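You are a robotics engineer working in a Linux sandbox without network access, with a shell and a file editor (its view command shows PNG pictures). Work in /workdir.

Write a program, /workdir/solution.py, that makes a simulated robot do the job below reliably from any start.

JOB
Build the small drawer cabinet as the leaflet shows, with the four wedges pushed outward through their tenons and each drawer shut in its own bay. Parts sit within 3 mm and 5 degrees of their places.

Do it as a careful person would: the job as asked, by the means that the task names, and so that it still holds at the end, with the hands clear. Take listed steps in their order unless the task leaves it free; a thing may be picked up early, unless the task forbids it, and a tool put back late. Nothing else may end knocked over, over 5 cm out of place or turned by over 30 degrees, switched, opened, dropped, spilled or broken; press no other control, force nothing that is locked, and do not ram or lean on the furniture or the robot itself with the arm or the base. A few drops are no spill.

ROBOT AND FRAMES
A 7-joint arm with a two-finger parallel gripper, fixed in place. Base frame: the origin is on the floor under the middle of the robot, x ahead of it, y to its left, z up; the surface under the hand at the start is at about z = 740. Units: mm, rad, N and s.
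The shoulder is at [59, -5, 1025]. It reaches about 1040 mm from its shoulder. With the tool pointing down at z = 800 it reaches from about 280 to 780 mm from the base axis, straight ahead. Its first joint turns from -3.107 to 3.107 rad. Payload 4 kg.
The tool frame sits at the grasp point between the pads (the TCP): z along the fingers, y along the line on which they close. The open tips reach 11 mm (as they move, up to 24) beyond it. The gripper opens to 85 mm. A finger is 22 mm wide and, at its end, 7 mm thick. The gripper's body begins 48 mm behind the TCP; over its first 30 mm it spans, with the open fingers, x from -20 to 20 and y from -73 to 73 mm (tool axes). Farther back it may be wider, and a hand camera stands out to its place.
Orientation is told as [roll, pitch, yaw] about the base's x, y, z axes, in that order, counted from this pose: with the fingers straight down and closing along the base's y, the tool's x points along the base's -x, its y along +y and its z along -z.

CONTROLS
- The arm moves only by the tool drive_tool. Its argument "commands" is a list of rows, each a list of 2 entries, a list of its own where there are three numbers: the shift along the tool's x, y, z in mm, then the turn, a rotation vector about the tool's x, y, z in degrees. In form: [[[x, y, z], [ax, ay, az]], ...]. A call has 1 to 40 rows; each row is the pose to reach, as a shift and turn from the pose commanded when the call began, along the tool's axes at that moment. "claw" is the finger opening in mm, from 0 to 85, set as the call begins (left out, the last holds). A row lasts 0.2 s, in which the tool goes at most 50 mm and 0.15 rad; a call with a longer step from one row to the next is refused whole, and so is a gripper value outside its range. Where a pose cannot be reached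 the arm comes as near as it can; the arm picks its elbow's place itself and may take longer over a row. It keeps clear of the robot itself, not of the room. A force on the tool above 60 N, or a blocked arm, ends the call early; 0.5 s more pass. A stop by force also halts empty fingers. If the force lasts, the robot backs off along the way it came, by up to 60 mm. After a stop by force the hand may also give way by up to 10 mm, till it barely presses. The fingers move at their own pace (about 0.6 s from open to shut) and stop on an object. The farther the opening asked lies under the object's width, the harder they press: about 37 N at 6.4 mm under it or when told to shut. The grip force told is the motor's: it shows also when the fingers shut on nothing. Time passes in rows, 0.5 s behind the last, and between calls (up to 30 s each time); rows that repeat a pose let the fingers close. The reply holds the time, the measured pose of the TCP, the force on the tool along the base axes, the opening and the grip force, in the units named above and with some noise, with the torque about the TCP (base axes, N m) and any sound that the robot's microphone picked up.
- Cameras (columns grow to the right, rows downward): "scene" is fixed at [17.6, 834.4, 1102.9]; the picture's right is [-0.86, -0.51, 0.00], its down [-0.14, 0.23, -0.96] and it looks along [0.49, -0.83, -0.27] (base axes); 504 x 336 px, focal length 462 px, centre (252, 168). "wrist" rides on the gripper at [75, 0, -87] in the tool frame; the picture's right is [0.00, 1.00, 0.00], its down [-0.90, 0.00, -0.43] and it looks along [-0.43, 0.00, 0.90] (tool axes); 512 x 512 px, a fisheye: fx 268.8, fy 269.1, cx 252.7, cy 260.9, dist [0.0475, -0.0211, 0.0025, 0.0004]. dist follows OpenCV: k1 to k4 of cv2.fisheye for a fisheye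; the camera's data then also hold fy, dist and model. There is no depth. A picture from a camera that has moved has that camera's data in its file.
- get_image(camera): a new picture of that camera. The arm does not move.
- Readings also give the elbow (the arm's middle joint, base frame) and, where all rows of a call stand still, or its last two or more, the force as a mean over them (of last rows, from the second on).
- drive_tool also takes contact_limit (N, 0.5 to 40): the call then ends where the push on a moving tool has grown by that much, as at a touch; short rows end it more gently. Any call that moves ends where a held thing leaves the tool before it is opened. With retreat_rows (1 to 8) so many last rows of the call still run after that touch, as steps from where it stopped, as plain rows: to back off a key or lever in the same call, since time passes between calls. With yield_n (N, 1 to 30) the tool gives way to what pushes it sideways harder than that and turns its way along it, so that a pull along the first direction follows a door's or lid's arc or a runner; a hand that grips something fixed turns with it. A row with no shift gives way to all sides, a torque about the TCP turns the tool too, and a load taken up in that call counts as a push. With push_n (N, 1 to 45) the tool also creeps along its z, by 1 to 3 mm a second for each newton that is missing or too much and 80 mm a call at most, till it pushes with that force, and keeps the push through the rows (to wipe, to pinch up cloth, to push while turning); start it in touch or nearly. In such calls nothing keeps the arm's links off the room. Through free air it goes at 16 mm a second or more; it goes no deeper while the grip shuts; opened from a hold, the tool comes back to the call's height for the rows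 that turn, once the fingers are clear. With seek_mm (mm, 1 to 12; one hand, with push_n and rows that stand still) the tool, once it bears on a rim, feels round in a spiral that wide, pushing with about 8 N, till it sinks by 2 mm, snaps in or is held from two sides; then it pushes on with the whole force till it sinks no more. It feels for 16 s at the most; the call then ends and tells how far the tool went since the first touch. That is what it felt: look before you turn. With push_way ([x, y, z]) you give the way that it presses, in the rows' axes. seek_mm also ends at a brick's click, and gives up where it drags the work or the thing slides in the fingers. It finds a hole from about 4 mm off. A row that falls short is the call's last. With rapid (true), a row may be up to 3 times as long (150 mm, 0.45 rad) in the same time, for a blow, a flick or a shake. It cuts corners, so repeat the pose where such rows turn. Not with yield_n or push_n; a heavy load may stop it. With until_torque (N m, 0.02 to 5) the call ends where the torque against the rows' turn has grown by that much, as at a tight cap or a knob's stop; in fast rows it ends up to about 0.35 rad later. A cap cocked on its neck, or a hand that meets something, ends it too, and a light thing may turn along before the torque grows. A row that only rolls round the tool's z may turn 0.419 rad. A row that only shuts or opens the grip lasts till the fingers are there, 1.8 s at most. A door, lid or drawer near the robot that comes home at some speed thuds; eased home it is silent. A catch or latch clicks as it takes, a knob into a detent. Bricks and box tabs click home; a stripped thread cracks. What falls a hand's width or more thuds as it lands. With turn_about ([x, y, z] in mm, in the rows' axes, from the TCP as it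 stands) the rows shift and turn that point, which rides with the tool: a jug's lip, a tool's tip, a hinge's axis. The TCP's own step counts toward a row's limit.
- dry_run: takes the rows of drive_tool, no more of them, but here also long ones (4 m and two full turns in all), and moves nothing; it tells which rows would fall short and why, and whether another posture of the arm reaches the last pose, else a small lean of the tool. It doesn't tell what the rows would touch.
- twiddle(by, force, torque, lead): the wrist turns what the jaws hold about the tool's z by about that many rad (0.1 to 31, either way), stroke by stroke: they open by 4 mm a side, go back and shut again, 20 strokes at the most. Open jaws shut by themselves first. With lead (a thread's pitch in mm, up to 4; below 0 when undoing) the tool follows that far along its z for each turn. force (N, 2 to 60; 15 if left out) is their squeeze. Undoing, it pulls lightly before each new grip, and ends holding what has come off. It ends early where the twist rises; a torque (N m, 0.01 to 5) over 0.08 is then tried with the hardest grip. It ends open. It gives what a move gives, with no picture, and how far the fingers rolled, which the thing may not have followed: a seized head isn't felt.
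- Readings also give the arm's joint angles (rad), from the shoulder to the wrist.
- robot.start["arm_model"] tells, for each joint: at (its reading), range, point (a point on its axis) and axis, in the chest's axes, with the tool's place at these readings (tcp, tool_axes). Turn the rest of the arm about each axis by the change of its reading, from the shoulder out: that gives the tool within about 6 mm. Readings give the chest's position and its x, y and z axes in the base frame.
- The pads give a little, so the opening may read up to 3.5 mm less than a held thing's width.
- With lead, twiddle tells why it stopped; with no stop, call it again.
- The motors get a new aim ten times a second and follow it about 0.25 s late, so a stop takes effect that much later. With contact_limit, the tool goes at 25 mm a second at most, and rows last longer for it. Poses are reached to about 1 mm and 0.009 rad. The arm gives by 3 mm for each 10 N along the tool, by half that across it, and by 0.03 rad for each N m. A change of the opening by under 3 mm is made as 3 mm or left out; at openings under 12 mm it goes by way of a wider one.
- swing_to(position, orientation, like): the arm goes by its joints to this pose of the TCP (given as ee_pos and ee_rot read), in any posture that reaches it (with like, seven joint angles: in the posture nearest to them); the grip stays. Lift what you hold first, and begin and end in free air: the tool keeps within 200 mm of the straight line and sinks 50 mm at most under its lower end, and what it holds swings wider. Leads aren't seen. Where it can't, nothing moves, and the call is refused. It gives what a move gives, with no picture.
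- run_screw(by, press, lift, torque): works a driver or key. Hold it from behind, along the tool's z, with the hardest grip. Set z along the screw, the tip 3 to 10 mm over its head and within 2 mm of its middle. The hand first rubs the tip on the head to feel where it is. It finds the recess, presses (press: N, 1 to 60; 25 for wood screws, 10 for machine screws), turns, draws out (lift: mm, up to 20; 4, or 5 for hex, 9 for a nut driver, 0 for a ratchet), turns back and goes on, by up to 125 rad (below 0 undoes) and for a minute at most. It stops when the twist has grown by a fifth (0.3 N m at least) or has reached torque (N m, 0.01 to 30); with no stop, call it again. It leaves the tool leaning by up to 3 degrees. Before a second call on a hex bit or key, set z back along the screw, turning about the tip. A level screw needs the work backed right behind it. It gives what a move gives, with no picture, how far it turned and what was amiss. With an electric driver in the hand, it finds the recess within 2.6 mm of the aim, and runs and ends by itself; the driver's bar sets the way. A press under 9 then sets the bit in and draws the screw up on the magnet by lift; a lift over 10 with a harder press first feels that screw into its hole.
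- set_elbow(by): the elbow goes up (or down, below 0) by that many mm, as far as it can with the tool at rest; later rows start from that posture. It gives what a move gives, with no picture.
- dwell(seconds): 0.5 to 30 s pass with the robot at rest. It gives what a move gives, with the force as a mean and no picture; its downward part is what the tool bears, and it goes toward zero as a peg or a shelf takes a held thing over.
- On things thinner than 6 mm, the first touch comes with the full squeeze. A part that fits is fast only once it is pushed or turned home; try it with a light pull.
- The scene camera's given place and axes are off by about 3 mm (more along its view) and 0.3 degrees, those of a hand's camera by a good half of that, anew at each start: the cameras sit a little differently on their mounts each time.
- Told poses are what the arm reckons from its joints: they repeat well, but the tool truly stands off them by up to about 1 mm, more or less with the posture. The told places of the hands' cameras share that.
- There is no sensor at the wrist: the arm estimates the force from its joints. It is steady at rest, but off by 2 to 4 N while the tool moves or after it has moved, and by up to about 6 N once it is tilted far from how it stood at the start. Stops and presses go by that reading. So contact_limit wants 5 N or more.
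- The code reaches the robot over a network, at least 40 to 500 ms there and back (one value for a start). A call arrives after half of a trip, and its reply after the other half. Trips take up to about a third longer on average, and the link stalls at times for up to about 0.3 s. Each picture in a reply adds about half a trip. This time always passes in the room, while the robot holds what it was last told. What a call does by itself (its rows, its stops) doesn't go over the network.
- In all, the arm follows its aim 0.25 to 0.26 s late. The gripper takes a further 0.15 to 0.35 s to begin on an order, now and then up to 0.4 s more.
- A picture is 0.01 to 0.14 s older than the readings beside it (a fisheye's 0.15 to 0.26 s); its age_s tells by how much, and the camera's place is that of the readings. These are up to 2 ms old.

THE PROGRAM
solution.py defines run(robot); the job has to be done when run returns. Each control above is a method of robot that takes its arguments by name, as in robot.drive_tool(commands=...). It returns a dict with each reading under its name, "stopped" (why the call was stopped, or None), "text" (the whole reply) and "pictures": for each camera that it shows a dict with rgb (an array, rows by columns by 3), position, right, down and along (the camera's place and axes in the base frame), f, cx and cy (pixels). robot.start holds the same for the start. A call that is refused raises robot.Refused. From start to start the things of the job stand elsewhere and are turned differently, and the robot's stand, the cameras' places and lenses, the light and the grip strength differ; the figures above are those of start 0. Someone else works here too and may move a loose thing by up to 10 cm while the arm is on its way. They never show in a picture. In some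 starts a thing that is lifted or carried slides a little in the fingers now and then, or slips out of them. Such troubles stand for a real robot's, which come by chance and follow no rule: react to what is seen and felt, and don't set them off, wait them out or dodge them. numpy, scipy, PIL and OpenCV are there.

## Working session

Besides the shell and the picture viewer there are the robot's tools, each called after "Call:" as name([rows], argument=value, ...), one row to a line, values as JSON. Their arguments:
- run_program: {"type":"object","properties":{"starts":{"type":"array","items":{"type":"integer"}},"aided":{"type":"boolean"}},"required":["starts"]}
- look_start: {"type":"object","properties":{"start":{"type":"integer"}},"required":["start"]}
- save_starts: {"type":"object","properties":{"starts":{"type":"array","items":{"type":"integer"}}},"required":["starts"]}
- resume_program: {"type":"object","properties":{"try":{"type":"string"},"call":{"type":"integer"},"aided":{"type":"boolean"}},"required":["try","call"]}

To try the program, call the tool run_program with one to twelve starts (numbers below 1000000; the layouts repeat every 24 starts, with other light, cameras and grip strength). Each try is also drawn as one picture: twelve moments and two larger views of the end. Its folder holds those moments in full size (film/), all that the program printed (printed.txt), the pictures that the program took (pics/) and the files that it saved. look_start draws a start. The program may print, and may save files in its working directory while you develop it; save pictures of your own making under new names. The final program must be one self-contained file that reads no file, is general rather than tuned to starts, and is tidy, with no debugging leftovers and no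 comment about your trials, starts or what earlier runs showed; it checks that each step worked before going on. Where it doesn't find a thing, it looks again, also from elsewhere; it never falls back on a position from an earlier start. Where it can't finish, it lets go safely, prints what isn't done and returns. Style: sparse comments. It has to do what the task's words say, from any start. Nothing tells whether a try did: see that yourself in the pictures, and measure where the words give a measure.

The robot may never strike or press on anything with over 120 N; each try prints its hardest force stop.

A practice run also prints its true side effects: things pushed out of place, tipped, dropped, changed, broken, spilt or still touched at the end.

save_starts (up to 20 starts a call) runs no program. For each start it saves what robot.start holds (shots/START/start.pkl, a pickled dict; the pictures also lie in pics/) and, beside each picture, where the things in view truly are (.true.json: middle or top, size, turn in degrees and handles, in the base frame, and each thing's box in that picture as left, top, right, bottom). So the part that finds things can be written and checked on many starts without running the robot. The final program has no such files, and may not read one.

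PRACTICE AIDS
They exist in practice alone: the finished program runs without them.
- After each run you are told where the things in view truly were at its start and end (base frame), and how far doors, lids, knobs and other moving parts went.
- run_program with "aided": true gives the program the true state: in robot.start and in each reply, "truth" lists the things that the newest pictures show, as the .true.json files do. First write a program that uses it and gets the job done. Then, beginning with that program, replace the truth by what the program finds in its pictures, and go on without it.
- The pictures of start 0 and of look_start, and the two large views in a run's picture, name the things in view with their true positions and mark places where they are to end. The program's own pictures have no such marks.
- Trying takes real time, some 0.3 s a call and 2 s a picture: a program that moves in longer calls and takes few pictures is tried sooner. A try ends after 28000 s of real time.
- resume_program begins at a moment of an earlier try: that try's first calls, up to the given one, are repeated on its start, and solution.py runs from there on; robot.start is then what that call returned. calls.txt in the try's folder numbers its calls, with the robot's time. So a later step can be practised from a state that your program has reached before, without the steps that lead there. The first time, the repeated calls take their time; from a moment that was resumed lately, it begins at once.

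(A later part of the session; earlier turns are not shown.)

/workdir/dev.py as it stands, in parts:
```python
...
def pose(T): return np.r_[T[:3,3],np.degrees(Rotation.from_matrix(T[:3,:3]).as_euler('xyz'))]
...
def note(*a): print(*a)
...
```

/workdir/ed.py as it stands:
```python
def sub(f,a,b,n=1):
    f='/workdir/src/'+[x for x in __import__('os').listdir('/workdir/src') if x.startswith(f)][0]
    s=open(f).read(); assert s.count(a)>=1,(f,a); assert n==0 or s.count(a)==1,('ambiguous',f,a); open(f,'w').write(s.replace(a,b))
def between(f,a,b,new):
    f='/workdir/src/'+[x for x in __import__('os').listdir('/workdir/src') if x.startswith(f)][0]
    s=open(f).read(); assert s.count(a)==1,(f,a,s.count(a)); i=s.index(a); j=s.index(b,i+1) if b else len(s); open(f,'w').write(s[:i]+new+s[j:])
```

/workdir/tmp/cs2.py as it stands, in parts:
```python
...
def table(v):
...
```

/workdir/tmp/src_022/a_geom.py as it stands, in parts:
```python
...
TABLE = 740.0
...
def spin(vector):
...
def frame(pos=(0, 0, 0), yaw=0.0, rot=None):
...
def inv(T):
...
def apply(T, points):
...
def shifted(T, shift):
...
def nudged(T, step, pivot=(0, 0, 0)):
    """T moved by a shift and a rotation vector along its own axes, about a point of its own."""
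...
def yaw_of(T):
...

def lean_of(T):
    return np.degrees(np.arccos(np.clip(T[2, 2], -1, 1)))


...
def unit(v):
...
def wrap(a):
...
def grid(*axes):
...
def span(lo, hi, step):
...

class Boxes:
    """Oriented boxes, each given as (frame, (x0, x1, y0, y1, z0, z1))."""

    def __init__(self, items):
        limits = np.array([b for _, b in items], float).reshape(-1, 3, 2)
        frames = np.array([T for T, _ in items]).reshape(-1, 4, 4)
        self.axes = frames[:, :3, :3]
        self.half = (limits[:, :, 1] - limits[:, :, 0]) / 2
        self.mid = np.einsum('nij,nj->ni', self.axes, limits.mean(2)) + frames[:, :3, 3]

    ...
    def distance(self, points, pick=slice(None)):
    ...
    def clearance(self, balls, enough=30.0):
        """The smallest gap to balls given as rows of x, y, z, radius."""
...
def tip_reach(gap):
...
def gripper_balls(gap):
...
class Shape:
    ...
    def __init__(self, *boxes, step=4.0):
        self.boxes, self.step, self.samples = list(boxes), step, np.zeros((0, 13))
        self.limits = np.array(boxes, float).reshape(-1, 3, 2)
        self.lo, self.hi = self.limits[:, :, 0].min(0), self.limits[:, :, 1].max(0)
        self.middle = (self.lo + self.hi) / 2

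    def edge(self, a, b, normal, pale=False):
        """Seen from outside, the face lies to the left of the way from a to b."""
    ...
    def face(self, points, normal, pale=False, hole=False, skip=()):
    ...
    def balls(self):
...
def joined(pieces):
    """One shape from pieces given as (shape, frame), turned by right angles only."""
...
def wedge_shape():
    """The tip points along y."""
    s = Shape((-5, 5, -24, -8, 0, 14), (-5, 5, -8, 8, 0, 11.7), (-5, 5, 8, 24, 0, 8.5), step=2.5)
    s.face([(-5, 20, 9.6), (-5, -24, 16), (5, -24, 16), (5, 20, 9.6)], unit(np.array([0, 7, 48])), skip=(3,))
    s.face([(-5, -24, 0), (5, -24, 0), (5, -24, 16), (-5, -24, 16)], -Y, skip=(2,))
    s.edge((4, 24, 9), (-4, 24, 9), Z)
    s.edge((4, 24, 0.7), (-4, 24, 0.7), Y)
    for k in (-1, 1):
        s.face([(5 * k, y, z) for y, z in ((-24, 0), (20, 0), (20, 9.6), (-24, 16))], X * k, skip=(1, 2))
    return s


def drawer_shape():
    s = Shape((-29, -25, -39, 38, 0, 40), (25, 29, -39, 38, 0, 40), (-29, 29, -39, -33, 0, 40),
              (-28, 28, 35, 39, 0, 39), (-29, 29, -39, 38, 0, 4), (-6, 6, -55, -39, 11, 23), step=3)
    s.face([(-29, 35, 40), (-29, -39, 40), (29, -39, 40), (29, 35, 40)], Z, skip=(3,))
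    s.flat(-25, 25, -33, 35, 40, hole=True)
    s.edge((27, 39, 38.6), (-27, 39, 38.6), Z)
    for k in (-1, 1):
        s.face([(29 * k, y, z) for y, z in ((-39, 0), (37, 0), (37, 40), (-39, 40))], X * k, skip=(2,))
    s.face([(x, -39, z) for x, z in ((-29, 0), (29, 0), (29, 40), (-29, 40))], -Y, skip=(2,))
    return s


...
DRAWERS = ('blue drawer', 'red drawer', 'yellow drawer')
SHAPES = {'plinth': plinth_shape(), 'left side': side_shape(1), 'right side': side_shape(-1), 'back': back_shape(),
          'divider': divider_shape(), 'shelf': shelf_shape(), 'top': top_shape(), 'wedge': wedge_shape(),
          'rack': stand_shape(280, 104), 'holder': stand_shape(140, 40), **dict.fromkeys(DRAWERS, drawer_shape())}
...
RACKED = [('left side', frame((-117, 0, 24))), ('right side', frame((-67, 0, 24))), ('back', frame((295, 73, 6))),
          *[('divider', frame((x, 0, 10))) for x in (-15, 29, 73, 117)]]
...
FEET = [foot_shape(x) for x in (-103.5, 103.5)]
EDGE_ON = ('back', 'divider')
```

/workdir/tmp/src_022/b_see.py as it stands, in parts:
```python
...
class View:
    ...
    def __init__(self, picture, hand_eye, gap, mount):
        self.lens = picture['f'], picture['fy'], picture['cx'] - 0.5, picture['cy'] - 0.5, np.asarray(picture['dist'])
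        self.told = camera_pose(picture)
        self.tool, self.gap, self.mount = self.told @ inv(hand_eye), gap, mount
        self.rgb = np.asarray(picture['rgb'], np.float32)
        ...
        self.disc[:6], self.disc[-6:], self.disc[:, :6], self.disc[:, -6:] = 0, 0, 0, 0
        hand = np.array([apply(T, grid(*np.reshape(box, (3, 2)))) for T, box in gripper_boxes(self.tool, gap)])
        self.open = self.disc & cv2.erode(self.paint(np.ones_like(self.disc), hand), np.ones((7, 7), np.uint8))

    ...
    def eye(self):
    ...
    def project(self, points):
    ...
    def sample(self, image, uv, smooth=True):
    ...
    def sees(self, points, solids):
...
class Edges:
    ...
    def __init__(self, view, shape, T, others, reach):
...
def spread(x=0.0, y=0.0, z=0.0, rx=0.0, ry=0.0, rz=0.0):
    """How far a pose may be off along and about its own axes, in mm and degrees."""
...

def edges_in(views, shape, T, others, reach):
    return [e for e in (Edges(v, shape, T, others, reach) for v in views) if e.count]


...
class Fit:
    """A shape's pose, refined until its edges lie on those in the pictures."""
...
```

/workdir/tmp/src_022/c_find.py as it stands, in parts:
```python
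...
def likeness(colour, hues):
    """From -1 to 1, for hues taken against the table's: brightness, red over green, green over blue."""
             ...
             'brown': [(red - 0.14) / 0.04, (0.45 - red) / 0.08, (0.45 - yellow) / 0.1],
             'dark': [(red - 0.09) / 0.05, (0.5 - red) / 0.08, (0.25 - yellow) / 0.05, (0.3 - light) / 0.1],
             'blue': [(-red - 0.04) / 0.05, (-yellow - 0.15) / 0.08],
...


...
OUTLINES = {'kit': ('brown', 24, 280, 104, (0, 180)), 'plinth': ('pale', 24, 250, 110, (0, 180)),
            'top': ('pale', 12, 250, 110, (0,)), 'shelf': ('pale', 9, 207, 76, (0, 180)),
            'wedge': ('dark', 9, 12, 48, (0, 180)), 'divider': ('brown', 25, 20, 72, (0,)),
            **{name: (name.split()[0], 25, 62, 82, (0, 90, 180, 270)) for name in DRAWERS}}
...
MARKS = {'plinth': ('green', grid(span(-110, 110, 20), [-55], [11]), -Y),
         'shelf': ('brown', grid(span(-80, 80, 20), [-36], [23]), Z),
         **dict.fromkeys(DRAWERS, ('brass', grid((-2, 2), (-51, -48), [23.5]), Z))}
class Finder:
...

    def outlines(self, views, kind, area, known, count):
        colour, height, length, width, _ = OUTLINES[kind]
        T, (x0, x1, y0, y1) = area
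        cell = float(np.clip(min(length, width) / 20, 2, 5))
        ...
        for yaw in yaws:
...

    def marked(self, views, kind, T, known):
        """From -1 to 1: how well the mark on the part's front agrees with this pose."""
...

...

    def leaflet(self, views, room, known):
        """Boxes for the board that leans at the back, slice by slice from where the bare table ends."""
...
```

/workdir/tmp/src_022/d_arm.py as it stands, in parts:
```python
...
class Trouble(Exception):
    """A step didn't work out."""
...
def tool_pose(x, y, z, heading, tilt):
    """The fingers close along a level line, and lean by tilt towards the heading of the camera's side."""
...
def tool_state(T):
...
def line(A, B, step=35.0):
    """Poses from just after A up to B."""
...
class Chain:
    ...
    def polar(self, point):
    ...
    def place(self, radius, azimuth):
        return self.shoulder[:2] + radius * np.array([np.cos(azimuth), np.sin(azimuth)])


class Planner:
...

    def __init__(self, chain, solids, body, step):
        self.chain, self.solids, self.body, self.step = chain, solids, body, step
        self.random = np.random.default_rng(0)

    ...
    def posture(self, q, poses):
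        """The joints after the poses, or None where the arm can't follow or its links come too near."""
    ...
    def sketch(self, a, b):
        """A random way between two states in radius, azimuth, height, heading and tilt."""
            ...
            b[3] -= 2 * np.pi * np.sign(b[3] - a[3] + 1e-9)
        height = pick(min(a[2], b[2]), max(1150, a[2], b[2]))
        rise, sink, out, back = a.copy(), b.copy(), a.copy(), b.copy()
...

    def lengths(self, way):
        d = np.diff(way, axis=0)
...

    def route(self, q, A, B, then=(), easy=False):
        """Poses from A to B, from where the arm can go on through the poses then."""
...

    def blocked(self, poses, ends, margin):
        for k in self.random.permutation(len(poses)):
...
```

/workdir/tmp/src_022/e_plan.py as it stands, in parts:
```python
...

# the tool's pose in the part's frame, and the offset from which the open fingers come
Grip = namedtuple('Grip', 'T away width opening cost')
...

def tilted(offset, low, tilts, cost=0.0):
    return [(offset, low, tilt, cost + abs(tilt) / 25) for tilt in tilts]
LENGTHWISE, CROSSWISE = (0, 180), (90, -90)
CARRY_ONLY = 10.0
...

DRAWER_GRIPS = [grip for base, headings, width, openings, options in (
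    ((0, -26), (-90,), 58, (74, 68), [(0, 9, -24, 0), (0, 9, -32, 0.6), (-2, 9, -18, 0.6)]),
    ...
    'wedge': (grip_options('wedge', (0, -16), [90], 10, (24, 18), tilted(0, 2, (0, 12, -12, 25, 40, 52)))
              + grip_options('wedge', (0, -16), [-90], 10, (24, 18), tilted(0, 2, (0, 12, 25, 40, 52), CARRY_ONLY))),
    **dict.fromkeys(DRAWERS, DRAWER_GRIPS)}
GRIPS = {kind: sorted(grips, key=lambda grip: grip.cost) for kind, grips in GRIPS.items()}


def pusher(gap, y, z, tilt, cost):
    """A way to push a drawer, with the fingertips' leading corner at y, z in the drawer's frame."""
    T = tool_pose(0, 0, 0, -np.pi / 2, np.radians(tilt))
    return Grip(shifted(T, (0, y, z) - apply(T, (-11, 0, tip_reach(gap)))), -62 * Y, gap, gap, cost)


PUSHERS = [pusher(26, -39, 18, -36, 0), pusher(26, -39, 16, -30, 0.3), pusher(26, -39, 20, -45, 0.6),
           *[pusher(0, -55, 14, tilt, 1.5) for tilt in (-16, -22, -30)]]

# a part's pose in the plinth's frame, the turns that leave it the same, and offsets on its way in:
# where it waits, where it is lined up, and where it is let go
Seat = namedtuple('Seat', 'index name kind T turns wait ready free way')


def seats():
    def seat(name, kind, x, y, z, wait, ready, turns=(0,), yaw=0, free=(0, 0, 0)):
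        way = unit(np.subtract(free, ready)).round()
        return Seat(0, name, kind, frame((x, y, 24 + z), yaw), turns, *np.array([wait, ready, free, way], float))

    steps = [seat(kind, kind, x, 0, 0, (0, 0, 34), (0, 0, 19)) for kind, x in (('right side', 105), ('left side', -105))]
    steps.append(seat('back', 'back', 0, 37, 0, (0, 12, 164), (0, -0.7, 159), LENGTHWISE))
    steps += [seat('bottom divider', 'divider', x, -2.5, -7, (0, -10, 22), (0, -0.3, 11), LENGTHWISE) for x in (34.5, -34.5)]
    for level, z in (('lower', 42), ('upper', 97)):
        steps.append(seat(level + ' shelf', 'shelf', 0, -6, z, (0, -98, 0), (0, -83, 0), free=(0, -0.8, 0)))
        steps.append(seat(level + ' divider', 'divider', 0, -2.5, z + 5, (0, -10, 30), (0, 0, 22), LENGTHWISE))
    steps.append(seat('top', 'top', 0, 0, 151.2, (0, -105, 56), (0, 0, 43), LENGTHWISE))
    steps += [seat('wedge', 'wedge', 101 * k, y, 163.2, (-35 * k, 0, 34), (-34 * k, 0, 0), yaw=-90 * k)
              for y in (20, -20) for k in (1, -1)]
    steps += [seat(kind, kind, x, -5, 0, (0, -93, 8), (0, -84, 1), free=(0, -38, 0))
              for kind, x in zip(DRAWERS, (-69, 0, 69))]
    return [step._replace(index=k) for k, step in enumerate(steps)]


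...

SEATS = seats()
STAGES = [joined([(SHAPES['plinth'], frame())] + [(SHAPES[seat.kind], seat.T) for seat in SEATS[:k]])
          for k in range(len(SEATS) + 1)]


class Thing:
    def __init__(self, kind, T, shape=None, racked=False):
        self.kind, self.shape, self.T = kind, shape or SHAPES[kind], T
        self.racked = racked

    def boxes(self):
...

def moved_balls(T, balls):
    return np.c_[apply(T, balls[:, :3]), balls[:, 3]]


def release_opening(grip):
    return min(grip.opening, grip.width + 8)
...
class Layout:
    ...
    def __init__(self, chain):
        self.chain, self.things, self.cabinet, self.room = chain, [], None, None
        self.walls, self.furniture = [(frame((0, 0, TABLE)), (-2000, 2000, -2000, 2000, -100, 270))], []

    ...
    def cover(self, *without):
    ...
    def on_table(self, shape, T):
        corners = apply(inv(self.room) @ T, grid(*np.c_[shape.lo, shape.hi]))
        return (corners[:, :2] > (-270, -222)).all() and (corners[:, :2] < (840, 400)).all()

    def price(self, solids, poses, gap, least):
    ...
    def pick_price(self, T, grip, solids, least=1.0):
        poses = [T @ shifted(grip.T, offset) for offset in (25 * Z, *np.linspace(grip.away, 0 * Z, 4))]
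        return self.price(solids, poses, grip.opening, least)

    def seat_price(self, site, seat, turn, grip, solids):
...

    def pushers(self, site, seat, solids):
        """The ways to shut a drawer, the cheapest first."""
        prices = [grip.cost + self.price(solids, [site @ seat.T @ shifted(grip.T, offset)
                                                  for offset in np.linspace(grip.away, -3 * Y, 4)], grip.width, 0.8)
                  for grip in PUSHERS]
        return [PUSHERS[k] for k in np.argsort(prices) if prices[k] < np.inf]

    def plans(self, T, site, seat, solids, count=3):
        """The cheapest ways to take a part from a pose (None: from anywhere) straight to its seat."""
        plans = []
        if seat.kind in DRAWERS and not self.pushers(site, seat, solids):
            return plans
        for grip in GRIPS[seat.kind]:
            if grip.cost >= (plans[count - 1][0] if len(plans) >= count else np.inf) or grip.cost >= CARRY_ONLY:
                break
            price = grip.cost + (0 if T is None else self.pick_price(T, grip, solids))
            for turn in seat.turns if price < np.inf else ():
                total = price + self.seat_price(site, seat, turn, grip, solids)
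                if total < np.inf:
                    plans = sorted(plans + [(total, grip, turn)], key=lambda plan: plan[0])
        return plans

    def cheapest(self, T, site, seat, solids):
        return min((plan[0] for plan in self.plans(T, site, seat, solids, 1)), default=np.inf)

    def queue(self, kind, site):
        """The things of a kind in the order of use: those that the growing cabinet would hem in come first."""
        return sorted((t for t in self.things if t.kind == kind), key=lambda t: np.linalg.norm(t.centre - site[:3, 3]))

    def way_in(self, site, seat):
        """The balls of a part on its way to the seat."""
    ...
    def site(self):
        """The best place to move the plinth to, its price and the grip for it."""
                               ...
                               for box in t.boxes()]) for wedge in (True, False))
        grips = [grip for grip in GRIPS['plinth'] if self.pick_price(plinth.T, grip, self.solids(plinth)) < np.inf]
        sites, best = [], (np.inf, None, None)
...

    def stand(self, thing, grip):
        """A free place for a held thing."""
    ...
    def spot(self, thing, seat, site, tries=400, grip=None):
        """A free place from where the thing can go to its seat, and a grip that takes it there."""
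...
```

View /workdir/tmp/a.png

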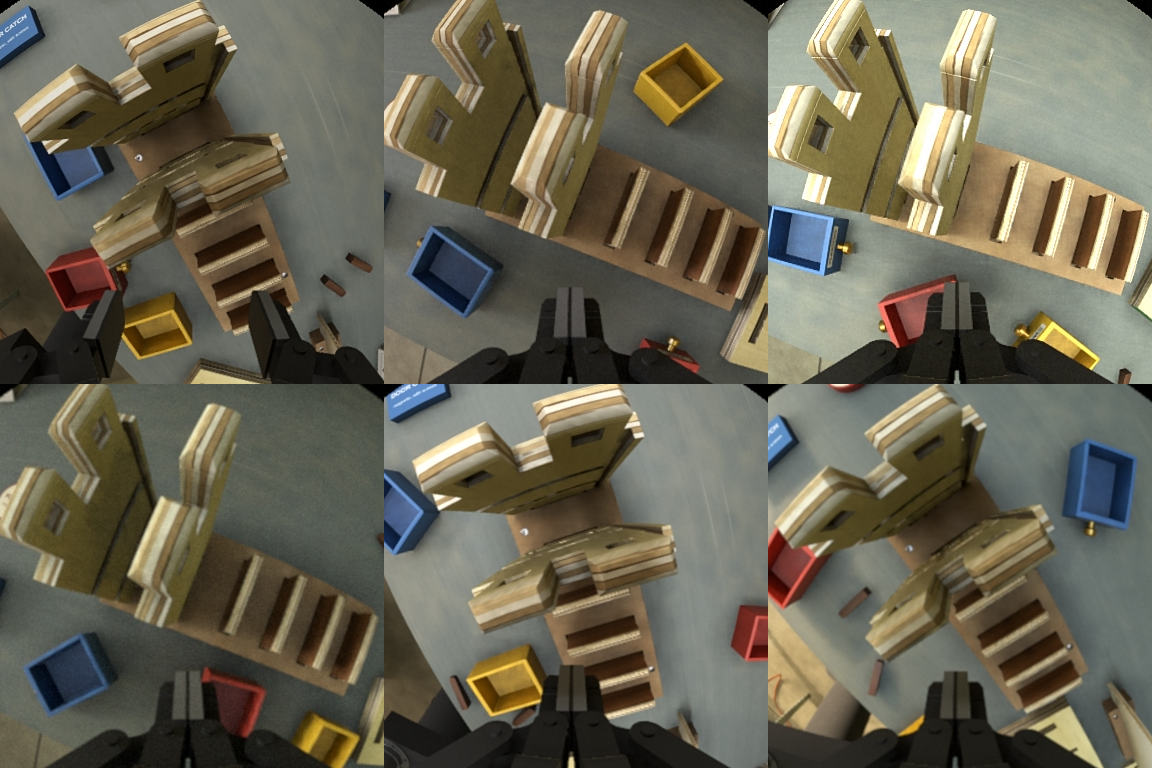

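```bash
cd /workdir && cat > tmp/e1.py <<'E'
from ed import *
# ---- geometry
sub('a', '''def lean_of(T):
    return np.degrees(np.arccos(np.clip(T[2, 2], -1, 1)))
''', '''def lean_of(T, up=Z):
    return np.degrees(np.arccos(np.clip(T[2, :3] @ up, -1, 1)))
''')
sub('a', '''class Boxes:
''', '''def corners_of(box):
    return grid(*np.reshape(box, (3, 2)))


def moved_balls(T, balls):
    return np.c_[apply(T, balls[:, :3]), balls[:, 3]]


class Boxes:
''')
sub('e', '''def moved_balls(T, balls):
    return np.c_[apply(T, balls[:, :3]), balls[:, 3]]


''', '')
sub('b', "apply(T, grid(*np.reshape(box, (3, 2)))) for T, box in gripper", "apply(T, corners_of(box)) for T, box in gripper")
sub('a', '''        self.middle = (self.lo + self.hi) / 2
''', '''        self.middle, self.corners = (self.lo + self.hi) / 2, np.vstack([corners_of(box) for box in boxes])
''')
sub('a', '''    s.edge((4, 24, 9), (-4, 24, 9), Z)
''', '''    s.face([(-5, 20, 0), (-5, -24, 0), (5, -24, 0), (5, 20, 0)], -Z, skip=(3,))
    s.edge((4, 24, 9), (-4, 24, 9), Z)
''')
sub('a', '''    s.edge((27, 39, 38.6), (-27, 39, 38.6), Z)
''', '''    s.face([(-29, -39, 0), (29, -39, 0), (29, 38, 0), (-29, 38, 0)], -Z)
    s.edge((27, 39, 38.6), (-27, 39, 38.6), Z)
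''')
sub('a', '''EDGE_ON = ('back', 'divider')
''', '''EDGE_ON = ('back', 'divider')


def rests(kind, *rolls):
    """The poses in which a part can rest on the plane z = 0, with its middle over the origin."""
    poses = [frame(rot=spin(np.radians(roll) * unit(axis))) for axis, roll in rolls]
    points = [apply(T, SHAPES[kind].corners) for T in poses]
    return [shifted(T, -np.r_[(p.min(0) + p.max(0))[:2] / 2, p[:, 2].min()]) for T, p in zip(poses, points)]


UPRIGHT, ON_SIDE = (Z, 0), [(Y, 90), (Y, -90)]
RESTS = {kind: rests(kind, *rolls) for kinds, rolls in (
    (('plinth', 'shelf', 'top'), [UPRIGHT]), (('left side', 'right side'), ON_SIDE), (('back',), [(X, 90)]),
    (('divider',), [UPRIGHT, (Y, 90), (X, 90)]), (('wedge',), [UPRIGHT, *ON_SIDE, (X, 188.3)]),
    (DRAWERS, [UPRIGHT, *ON_SIDE, (X, -90), (X, 180)])) for kind in kinds}
''')
sub('b', '''def edges_in(''', '''def sliding(T, reach, rise, turn):
    """The spread of a thing that slides and turns on a level surface, whichever way up it lies."""
    return spread(*np.abs(np.array([(reach, reach, rise), (0, 0, turn)]) @ np.abs(T[:3, :3])).round(2).ravel())


def edges_in(''')
E
python3 tmp/e1.py; python3 - <<'E'
import numpy as np
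from scipy.spatial.transform import Rotation as R
for a in (188.3,171.7):
    print(a,R.from_rotvec(np.radians(a)*np.array([1,0,0])).apply([(0,-24,16),(0,24,9)]))
E
```

```text
188.3 [[  0.          26.05831815 -12.3678638 ]
 [  0.         -22.44941313 -12.37028093]]
171.7 [[  0.          21.43891972 -19.29696145]
 [  0.         -25.04782475  -5.44118328]]
```

```bash
cd /workdir && cat > tmp/e2.py <<'E'
from ed import *
sub('a', "(('back',), [(X, 90)]),", "(('back',), []),")
# ---- finder
sub('c', '''             'dark': [''', '''             'walnut': [(red - 0.28) / 0.04, (yellow - 0.2) / 0.08, (0.15 - light) / 0.1],
             'dark': [''')
sub('c', ''''wedge': ('dark', 9, 12, 48, (0, 180)), 'divider': ('brown', 25, 20, 72, (0,)),''',
 ''''wedge': ('dark', 9, 12, 48, (0, 180)), 'divider': ('walnut', 25, 20, 72, (0,)),
            **dict.fromkeys(('left side', 'right side', 'back'), ('pale', 100, 20, 90, (0, 180))),''')
sub('c', '''    def outlines(self, views, kind, area, known, count):
        colour, height, length, width, _ = OUTLINES[kind]
''', '''    def outlines(self, views, outline, area, known, count):
        colour, height, length, width = outline[:4]
''')
between('c', '    def marked(self', '    def leaflet(', '''    def shows(self, views, colour, points, solids, normal=None):
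        """From -1 to 1: whether the visible ones among the points have a colour."""
        votes = []
        for view in views:
            seen = points[view.sees(points, solids) & (normal is None or unit(view.eye - points) @ normal > 0.18)]
            if len(seen):
                votes += list(likeness(colour, view.sample(view.hues, view.project(seen)) - self.table))
        return np.sum(votes) / (len(votes) + 2)

    def marked(self, views, kind, T, known):
        """From -1 to 1: how well the mark on the part's front agrees with this pose."""
        if kind not in MARKS:
            return 0.0
        colour, points, normal = MARKS[kind]
        solids = Boxes([(T, box) for box in SHAPES[kind].boxes] + known)
        return self.shows(views, colour, apply(T, points), solids, T[:3, :3] @ normal)

    def best_views(self, views, kind, T, known):
        points, solids = apply(T, SHAPES[kind].balls()[:, :3]), Boxes(known)
        points = points[points[:, 2] >= np.median(points[:, 2]) - 1]
        worth = [view.sees(points, solids).mean() ** 2 / np.linalg.norm(view.eye - T[:3, 3]) for view in views]
        return [views[k] for k in np.argsort(worth)[::-1][:3] if worth[k] >= 0.45 * max(worth)]

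    def prove(self, views, kind, T, known, reach=12.0):
        """The best fit near a pose, in any of the turns that its outline leaves open."""
        best = self.best_views(views, kind, T, known)
        limits = spread(reach, reach, self.depth_doubt, 0, 0, 14 if OUTLINES[kind][2] < 100 else 5)
        fits = [Fit(best, SHAPES[kind], T @ frame(yaw=turn), limits, known) for turn in OUTLINES[kind][4]]
        merits = [fit.score + 0.15 * self.marked(views, kind, fit.T, known) for fit in fits]
        fit = fits[np.argmax(merits)]
        fit.lead = np.diff(sorted(merits + [0]))[-1]
        return fit

    def find(self, views, kind, area, known, tries=3):
        """The proven fits of an upright thing in an area, the likeliest first."""
        fits = [(worth, self.prove(views, kind, T, known))
                for worth, T in self.outlines(views, OUTLINES[kind], area, known, tries)]
        note('find', kind, [(round(float(w), 2), round(float(f.score), 2), f.count) for w, f in fits])  # dbg
        plain, sharp = {'kit': (0, 0.33), 'plinth': (0.5, 0.5), 'top': (0.5, 0.55)}.get(kind, (0.6, 0.42))
        fits = [(worth + fit.score, fit) for worth, fit in fits
                if worth > plain - 0.15 and fit.score > sharp + 1.5 * max(0, plain - worth)]
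        return [fit for _, fit in sorted(fits, key=lambda pair: -pair[0])]

    def resting_poses(self, views, kind, surfaces, known):
        """Where the colour of a part shows in the outline of one of its rests."""
        poses = []
        for surface, rest in itertools.product(surfaces, RESTS[kind]):
            length, width, height = np.ptp(apply(rest, SHAPES[kind].corners), axis=0)
            above = [(T, box) for T, box in known if apply(T, corners_of(box))[:, 2].max() > surface[0][2, 3] + 3]
            turns = range(0, 360, 90 if 0.6 < length / width < 1.7 else 180)
            for _, T in self.outlines(views, (OUTLINES[kind][0], 0.7 * height, length, width), surface, above, 2):
                poses += [T @ frame(yaw=turn) @ rest for turn in turns]
        return poses

    def rate(self, fit, kind, ground):
        """Gives a fit its merit: by its edges, its colour and, with the ground given, by how it rests on that."""
        balls, solids = moved_balls(fit.T, fit.shape.balls()), Boxes(fit.others)
        fit.colour = self.shows(fit.views, OUTLINES[kind][0], balls[:, :3], solids)
        fit.merit = (fit.score * fit.count / (fit.count + 15) + 0.25 * fit.colour
                     + 0.1 * self.marked(fit.views, kind, fit.T, fit.others))
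        fit.ground = ground
        if ground:
            fit.merit -= 0.03 * max(0, abs(ground.clearance(balls) - 1) - 3)
        return fit

    def tumble(self, fit, kind, tries):
        """A clearly better fit in which the part leans, if there is one."""
        size, random, best = np.linalg.norm(fit.shape.hi - fit.shape.lo), np.random.default_rng(0), fit
        limits = spread(*[3 + size / 16] * 3, *[min(16, 1500 / size)] * 3)
        for k in range(tries):
            step = random.normal(size=6) * limits * random.choice([0.25, 0.6, 1])
            other = Fit(fit.views, fit.shape, nudged(best.T, step, fit.pivot), limits, fit.others, coarse=k % 2)
            best = max(best, self.rate(other, kind, fit.ground), key=lambda f: f.merit)
        return best if best.merit > fit.merit + 0.07 else fit

    def locate(self, views, kind, surfaces, known, ground, slots, tries):
        """Fits of a part that may lie anyhow on the surfaces or stand in one of the slots, the best first."""
        fits, size = [], np.linalg.norm(SHAPES[kind].hi - SHAPES[kind].lo)
        for poses, reach, under in ((slots, 4, None), (self.resting_poses(views, kind, surfaces, known), 12, ground)):
            for T in poses:
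                limits = sliding(T, reach, 0, min(14, 120 * reach / size))
                fits.append(self.rate(Fit(self.best_views(views, kind, T, known), SHAPES[kind], T, limits, known),
                                      kind, under))
        fits.sort(key=lambda fit: -fit.merit)
        note('locate', kind, len(fits), [(round(float(f.merit), 2), round(float(f.score), 2), round(float(f.colour), 1), round(lean_of(f.T)), round(f.T[2, 3] - TABLE)) for f in fits[:5]])  # dbg
        fits[:3] = [self.tumble(fit, kind, tries) for fit in fits[:3]]
        return sorted(fits, key=lambda fit: -fit.merit)

''')
# ---- planner
sub('d', '''    def __init__(self, chain, solids, body, step):
        self.chain, self.solids, self.body, self.step = chain, solids, body, step
''', '''    def __init__(self, chain, solids, body, step, hazard=None):
        self.chain, self.solids, self.body, self.step, self.hazard = chain, solids, body, step, hazard
''')
sub('d', '''        return self.shoulder[:2] + radius * np.array([np.cos(azimuth), np.sin(azimuth)])
''', '''        return self.shoulder[0] + radius * np.cos(azimuth), self.shoulder[1] + radius * np.sin(azimuth)
''')
between('d', '        height = pick(min(a[2], b[2])', '    def lengths(', '''        low = min(a[2], b[2])
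        height = low + (max(1150, a[2], b[2]) - low) * pick() ** 2
        rise, sink, out, back = a.copy(), b.copy(), a.copy(), b.copy()
        for near, via in ((rise, out), (sink, back)):
            if chance(0.5):
                via[0] = pick(340, 640)
            if chance(0.25):
                via[1] += pick(-0.4, 0.4)
            if chance(0.3):
                via[4] *= pick(-0.2, 0.6)
            if height < via[2] and chance(0.35):
                near[:2], via[2] = via[:2], height
            else:
                via[2] = max(via[2], height)
                near[2] += (via[2] - near[2]) * self.random.choice([0, 1, pick()])
        if chance(0.5):
            out[3], back[3] = a[3] + np.sort(pick(0, 1, 2)) * (b[3] - a[3])
        return np.array([a, rise, out, back, sink, b])

''')
between('d', '    def route(self', '    def blocked(', '''    def effort(self, way):
        if self.hazard is None:
            return self.lengths(way).sum()
        radius, azimuth, height = np.linspace(way[:-1], way[1:], 5).T[:3]
        return self.lengths(way) @ (1 + self.hazard(np.stack([*self.chain.place(radius, azimuth), height], -1)).mean(1))

    def route(self, q, A, B, then=(), easy=False):
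        """Poses from A to B, from where the arm can go on through the poses then. Without q, joints don't count."""
        a, b = (np.r_[self.chain.polar(s), s[2:]] for s in (tool_state(A), tool_state(B)))
        b[3] = a[3] + wrap(b[3] - a[3])
        ways = sorted([np.array([a, b])] + [self.sketch(a, b) for _ in range(600)], key=self.effort)
        ends = [(T[:3, 3], T[:3, :3], self.clearance(T) - 1) for T in (A, B)]
        after = [T for P, Q in zip([B, *then], then) for T in line(P, Q)]
        for margin, twists in ((22, (1.5, 1.5)), (10, (1.5, 2.2)), (5, (2.2, 3.0)))[:1 if easy else 3]:
            misses, skip = {}, {}
            for k, way in enumerate(ways):
                turn = round(way[-1, 3], 2)
                if k < skip.get(turn, 0):
                    continue
                states = [s for p, r, n in zip(way, way[1:], self.lengths(way)) for s in np.linspace(p, r, n + 1)[1:]]
                poses = [tool_pose(*self.chain.place(*s[:2]), *s[2:]) for s in states[:-1]]
                if self.blocked(poses, ends, margin):
                    continue
                poses = [T for P, Q in zip([A] + poses, poses + [B]) for T in line(P, Q, 48)]
                if q is None:
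                    return poses
                last = self.posture(q, poses + after)
                if last is not None and (np.abs(last[[2, 4]]) < np.maximum(twists, np.abs(q[[2, 4]]))).all():
                    return poses
                misses[turn] = misses.get(turn, 0) + 1
                skip[turn] = k + 4 * misses[turn]
        return None

''')
# ---- grips
between('e', "# the tool's pose in the part's frame", 'def tilted(', '''# the tool's pose in the part's frame, the offset from which the open fingers come, and the part's axis that is up
Grip = namedtuple('Grip', 'T away width opening cost up', defaults=[Z])


def grip_options(kind, base, headings, width, openings, options, rest=np.eye(4)):
    """Each option: offset towards the camera's side, height of the fingertips, tilt in degrees and cost."""
    grips, height = [], apply(rest, SHAPES[kind].corners)[:, 2].max()
    for heading, (offset, low, tilt, cost), (k, opening) in itertools.product(headings, options, enumerate(openings)):
        h, t, reach = np.radians(heading), np.radians(tilt), tip_reach(width)
        ahead = np.array([np.cos(h), np.sin(h), 0])
        at = (*base, low + reach * np.cos(t) + 11 * abs(np.sin(t))) + ahead * (offset - (reach - 8) * np.sin(t))
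        away = Z * max(40.0, height - low + 14)
        if kind == 'back' and tilt < 0:
            away = ahead * (130 - offset) + 8 * Z
        grips.append(Grip(inv(rest) @ tool_pose(*at, h, t), away, width, opening, cost + 0.6 * k, rest[2, :3]))
    return grips


''')
sub('e', '''DRAWER_GRIPS = [''', '''def fallen_grips(kind, which, point, axis, width, low, tilts, cost=CARRY_ONLY):
    """Grips along an axis of a part that lies in one of its other rests."""
    grips = []
    for rest in (RESTS[kind][k] for k in which):
        x, y, _ = rest[:3, :3] @ axis
        headings = np.degrees(np.arctan2(y, x)) + np.array(CROSSWISE)
        grips += grip_options(kind, apply(rest, point)[:2], headings, width, [min(85, width + 14)],
                              tilted(0, low, tilts, cost), rest)
    return grips


DRAWER_GRIPS = [''')
sub('e', '''              + grip_options('wedge', (0, -16), [-90], 10, (24, 18), tilted(0, 2, (0, 12, 25, 40, 52), CARRY_ONLY))),
    **dict.fromkeys(DRAWERS, DRAWER_GRIPS)}
GRIPS = {kind: sorted(grips, key=lambda grip: grip.cost) for kind, grips in GRIPS.items()}
''', '''              + grip_options('wedge', (0, -16), [-90], 10, (24, 18), tilted(0, 2, (0, 12, 25, 40, 52), CARRY_ONLY))
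              + grip_options('wedge', (0, 0), LENGTHWISE, 48, (62,), tilted(0, 2, (0, 25, 40, 52), CARRY_ONLY + 2))),
    **dict.fromkeys(DRAWERS, DRAWER_GRIPS)}
ROLLS = (0, 25, 46, 55, 65, -27, -36, -44)
for kinds, *how in ((('left side', 'right side'), (0, 1), (0, 0, 170), Y, 66, 1.5, (55, 63, 70), 2),
                    (('left side', 'right side'), (0, 1), (0, 0, 170), Y, 66, 1.5, (0, 25, -25)),
                    (('divider',), (1,), (0, 0, 24.5), Y, 72, 1.5, ROLLS),
                    (('divider',), (1,), (0, 0, 24.5), Z, 49, 1.5, (0, 25, 50)),
                    (('divider',), (2,), (0, 0, 24.5), X, 9, 26, ROLLS),
                    (('wedge',), (1, 2), (0, 0, 7), Y, 48, 1.5, (0, 25, 58, 65, 72)),
                    (('wedge',), (1, 2), (0, -10, 7), Z, 14, 1.5, (0, 25, 50)),
                    (('wedge',), (3,), (0, 0, 6), Y, 48, 1.5, (0, 25, 58, 65, 72)),
                    (('wedge',), (3,), (0, -16, 6), X, 10, 1.5, (0, 25, 50)),
                    (DRAWERS, (1, 2), (0, 0, 20), Y, 78, 37, ROLLS),
                    (DRAWERS, (3,), (0, 0, 20), X, 58, 32, ROLLS),
                    (DRAWERS, (4,), (0, 0, 20), X, 58, 12, ROLLS)):
    GRIPS.update({kind: GRIPS[kind] + fallen_grips(kind, *how) for kind in kinds})


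def grips_for(kind, T):
    """The grips for a part that lies like this, the cheapest first."""
    return sorted((grip for grip in GRIPS[kind] if lean_of(T, grip.up) < 48), key=lambda grip: grip.cost)


def hand_at(T, grip, offset):
    """The tool's pose for a grip, drawn off by an offset that counts as if the part stood upright."""
    G, way = T @ grip.T, apply(frame(yaw=yaw_of(T)), offset)
    return shifted(G, way - G[:3, 1] * (G[:3, 1] @ way))


def headroom(rest, grip):
    """How far over a rest a part that was taken lying otherwise has to be let go, for the hand to stay clear."""
    if lean_of(rest, grip.up) < 48:
        return 0.0
    balls = moved_balls(rest @ grip.T, gripper_balls(grip.width))
    return max(0.0, 2.5 - (balls[:, 2] - balls[:, 3]).min()) if abs((rest @ grip.T)[2, 1]) < 0.2 else np.inf
''')
sub('e', '''SEATS = seats()
STAGES = [joined([(SHAPES['plinth'], frame())] + [(SHAPES[seat.kind], seat.T) for seat in SEATS[:k]])
          for k in range(len(SEATS) + 1)]
''', '''def assembly(filled):
    return joined([(SHAPES['plinth'], frame())] + [(SHAPES[seat.kind], seat.T) for seat in filled])


def last_seat(kind):
    return [seat for seat in SEATS if seat.kind == kind][-1]


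SEATS = seats()
STAGES = [assembly(SEATS[:k]) for k in range(len(SEATS) + 1)]
PUSHED = ('shelf', *DRAWERS)
''')
sub('e', '''        self.racked = racked
''', '''        self.racked, self.lost = racked, False
''')
sub('e', '''        corners = apply(inv(self.room) @ T, grid(*np.c_[shape.lo, shape.hi]))
        return (corners[:, :2] > (-270, -222)).all() and (corners[:, :2] < (840, 400)).all()
''', '''        corners = apply(inv(self.room) @ T, shape.corners)
        return (corners[:, :2] > (-270, -222)).all() and (corners[:, :2] < (840, 400)).all()

    def fallen(self, thing):
        """Whether a loose thing does not stand upright on the table."""
        return not thing.racked and (lean_of(thing.T) > 2 or abs(thing.T[2, 3] - self.room[2, 3]) > 2)

    def hazard(self, points):
        """How bad a fall from these points would be: worse from high up, and near the table's edge."""
        _, y, height = np.moveaxis(apply(inv(self.room), points), -1, 0)
        return height / 150 + 4 * np.clip((0.4 * height - y - 200) / 80, 0, 1)

    def surfaces(self, thing, point, reach):
        """The table round a point, and the broad tops of other things there."""
        x, y, _ = apply(inv(self.room), point)
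        found = [(self.room, (max(-290, x - reach), min(865, x + reach), max(-240, y - reach), min(465, y + reach)))]
        for T, (x0, x1, y0, y1, _, z) in self.cover(thing):
            near = Boxes([(T, (x0, x1, y0, y1, z - 400, z + 400))]).distance(point[None]).min() < reach - 30
            if near and min(x1 - x0, y1 - y0) > 35 and lean_of(T) < 5:
                found.append((T @ frame(Z * z), (x0 - 25, x1 + 25, y0 - 25, y1 + 25)))
        return found
''')
sub('e', '''        poses = [T @ shifted(grip.T, offset) for offset in (25 * Z, *np.linspace(grip.away, 0 * Z, 4))]
        return self.price(solids, poses, grip.opening, least)
''', '''        poses = [hand_at(T, grip, offset) for offset in (25 * Z, *np.linspace(grip.away, 0 * Z, 4))]
        return self.price(solids, poses, grip.opening, least)

    def picks(self, thing, solids):
        """The grips that a thing can be carried by, each with its price."""
        picks = [(grip.cost % CARRY_ONLY / 2 + self.pick_price(thing.T, grip, solids), grip)
                 for grip in grips_for(thing.kind, thing.T)]
        return [pick for pick in picks if pick[0] < np.inf]
''')
between('e', '    def pushers(self', '    def cheapest(', '''    def pushers(self, site, seat, solids):
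        """The ways to push a drawer or a shelf home, the cheapest first."""
        grips = [grip for grip in PUSHERS if grip.width or seat.kind in DRAWERS]
        prices = [grip.cost + self.price(solids, [site @ seat.T @ shifted(grip.T, offset)
                                                  for offset in np.linspace(grip.away, -3 * Y, 4)], grip.width, 0.8)
                  for grip in grips]
        return [grips[k] for k in np.argsort(prices) if prices[k] < np.inf]

    def plans(self, T, site, seat, solids, count=3, rest=np.eye(4)):
        """The cheapest ways to take a part from a pose (None: from anywhere, in a rest) straight to its seat."""
        plans = []
        if seat.kind in DRAWERS and not self.pushers(site, seat, solids):
            return plans
        for grip in grips_for(seat.kind, rest if T is None else T):
            if grip.cost >= (plans[count - 1][0] if len(plans) >= count else np.inf) or grip.cost >= CARRY_ONLY:
                break
            price = grip.cost + (0 if T is None else self.pick_price(T, grip, solids))
            for turn in seat.turns if price < np.inf else ():
                total = price + self.seat_price(site, seat, turn, grip, solids)
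                if total < np.inf:
                    plans = sorted(plans + [(total, grip, turn)], key=lambda plan: plan[0])
        return plans

''')
sub('e', '''        return sorted((t for t in self.things if t.kind == kind), key=lambda t: np.linalg.norm(t.centre - site[:3, 3]))
''', '''        return sorted((t for t in self.things if t.kind == kind),
                      key=lambda t: np.linalg.norm(t.centre - site[:3, 3]) + 1000 * t.racked)
''')
sub('e', '''grips = [grip for grip in GRIPS['plinth'] if self.pick_price(plinth.T, grip, self.solids(plinth)) < np.inf]''', '''grips = [grip for _, grip in self.picks(plinth, self.solids(plinth))]''')
between('e', '    def stand(self', None, '''    def spot(self, thing, site, held=None):
        """A free place from where a thing can get on to its seat, as near upright as can be, and the grip for it."""
        seat = last_seat(thing.kind) if thing.kind not in dict(RACKED) else SEATS[self.filled]
        stage = Thing('plinth', site, STAGES[seat.index])
        lane = [(site, (-135, 135, -165 if seat.kind in DRAWERS else -65, 65, 0, 30))]
        now, later = self.solids(thing), self.solids(thing, self.cabinet, extra=stage.boxes())
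        picks = [(0, held)] if held else self.picks(thing, now)
        for rest in sorted(RESTS[thing.kind], key=lambda rest: round(lean_of(rest) / 90)):
            better = [other for other in RESTS[thing.kind] if lean_of(other) < lean_of(rest) - 45]
            onward = [plan[1] for plan in self.plans(None, site, seat, Boxes(self.walls + stage.boxes()), 4, rest)]
            onward += [grip for grip in grips_for(thing.kind, rest) if any(headroom(r, grip) < 10 for r in better)]
            carries = [(price, grip, headroom(rest, grip)) for price, grip in picks if headroom(rest, grip) < 10]
            if carries and onward:
                T, grip = self.place(thing, rest, carries, onward, Boxes(self.cover(thing) + lane), now, later)
                if grip:
                    return T, grip
        raise Trouble(f'there is no way to move the {thing.kind} on')

    def place(self, thing, rest, carries, onward, taken, now, later):
        places = apply(self.room, grid(span(-240, 810, 25), span(-195, 330, 25), [0]))
        efforts = np.array([np.linalg.norm(p - thing.T[:3, 3]) / 200 + abs(self.chain.polar(p)[0] - 560) / 120
                            for p in places]) + self.hazard(places + 100 * Z) / 2
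        width = np.ptp(apply(rest, thing.shape.corners), axis=0)[:2].min()
        roomy = taken.distance(places + 10 * Z).min(0) > width / 2 + 16
        balls, best = thing.shape.balls(), (np.inf, None, None)
        least = min(price + drop / 3 for price, _, drop in carries) + min(grip.cost % CARRY_ONLY for grip in onward)
        for effort, place in sorted(zip(efforts[roomy], places[roomy].tolist()))[:400]:
            if effort + least > best[0] - 1:
                break
            for yaw in range(0, 360, 30):
                T = frame(place, yaw_of(self.room) + yaw) @ rest
                gap = taken.clearance(moved_balls(T, balls))
                if gap < 14 or not self.on_table(thing.shape, T):
                    continue
                final = min(grip.cost % CARRY_ONLY + headroom_price + self.pick_price(T, grip, later) for grip in onward)
                for price, grip, drop in carries:
                    price += effort + final + drop / 3 + (30 - gap) / 12
                    if price < best[0]:
                        price += self.pick_price(shifted(T, Z * drop), grip, now)
                        best = min(best, (price, shifted(T, Z * drop), grip), key=lambda spot: spot[0])
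        return best[1:]
'''.replace(' + headroom_price',''))
sub('e', '''        self.chain, self.things, self.cabinet, self.room = chain, [], None, None
''', '''        self.chain, self.things, self.cabinet, self.room, self.filled = chain, [], None, None, 0
''')
E
python3 tmp/e2.py
```

```text
(no output)
```

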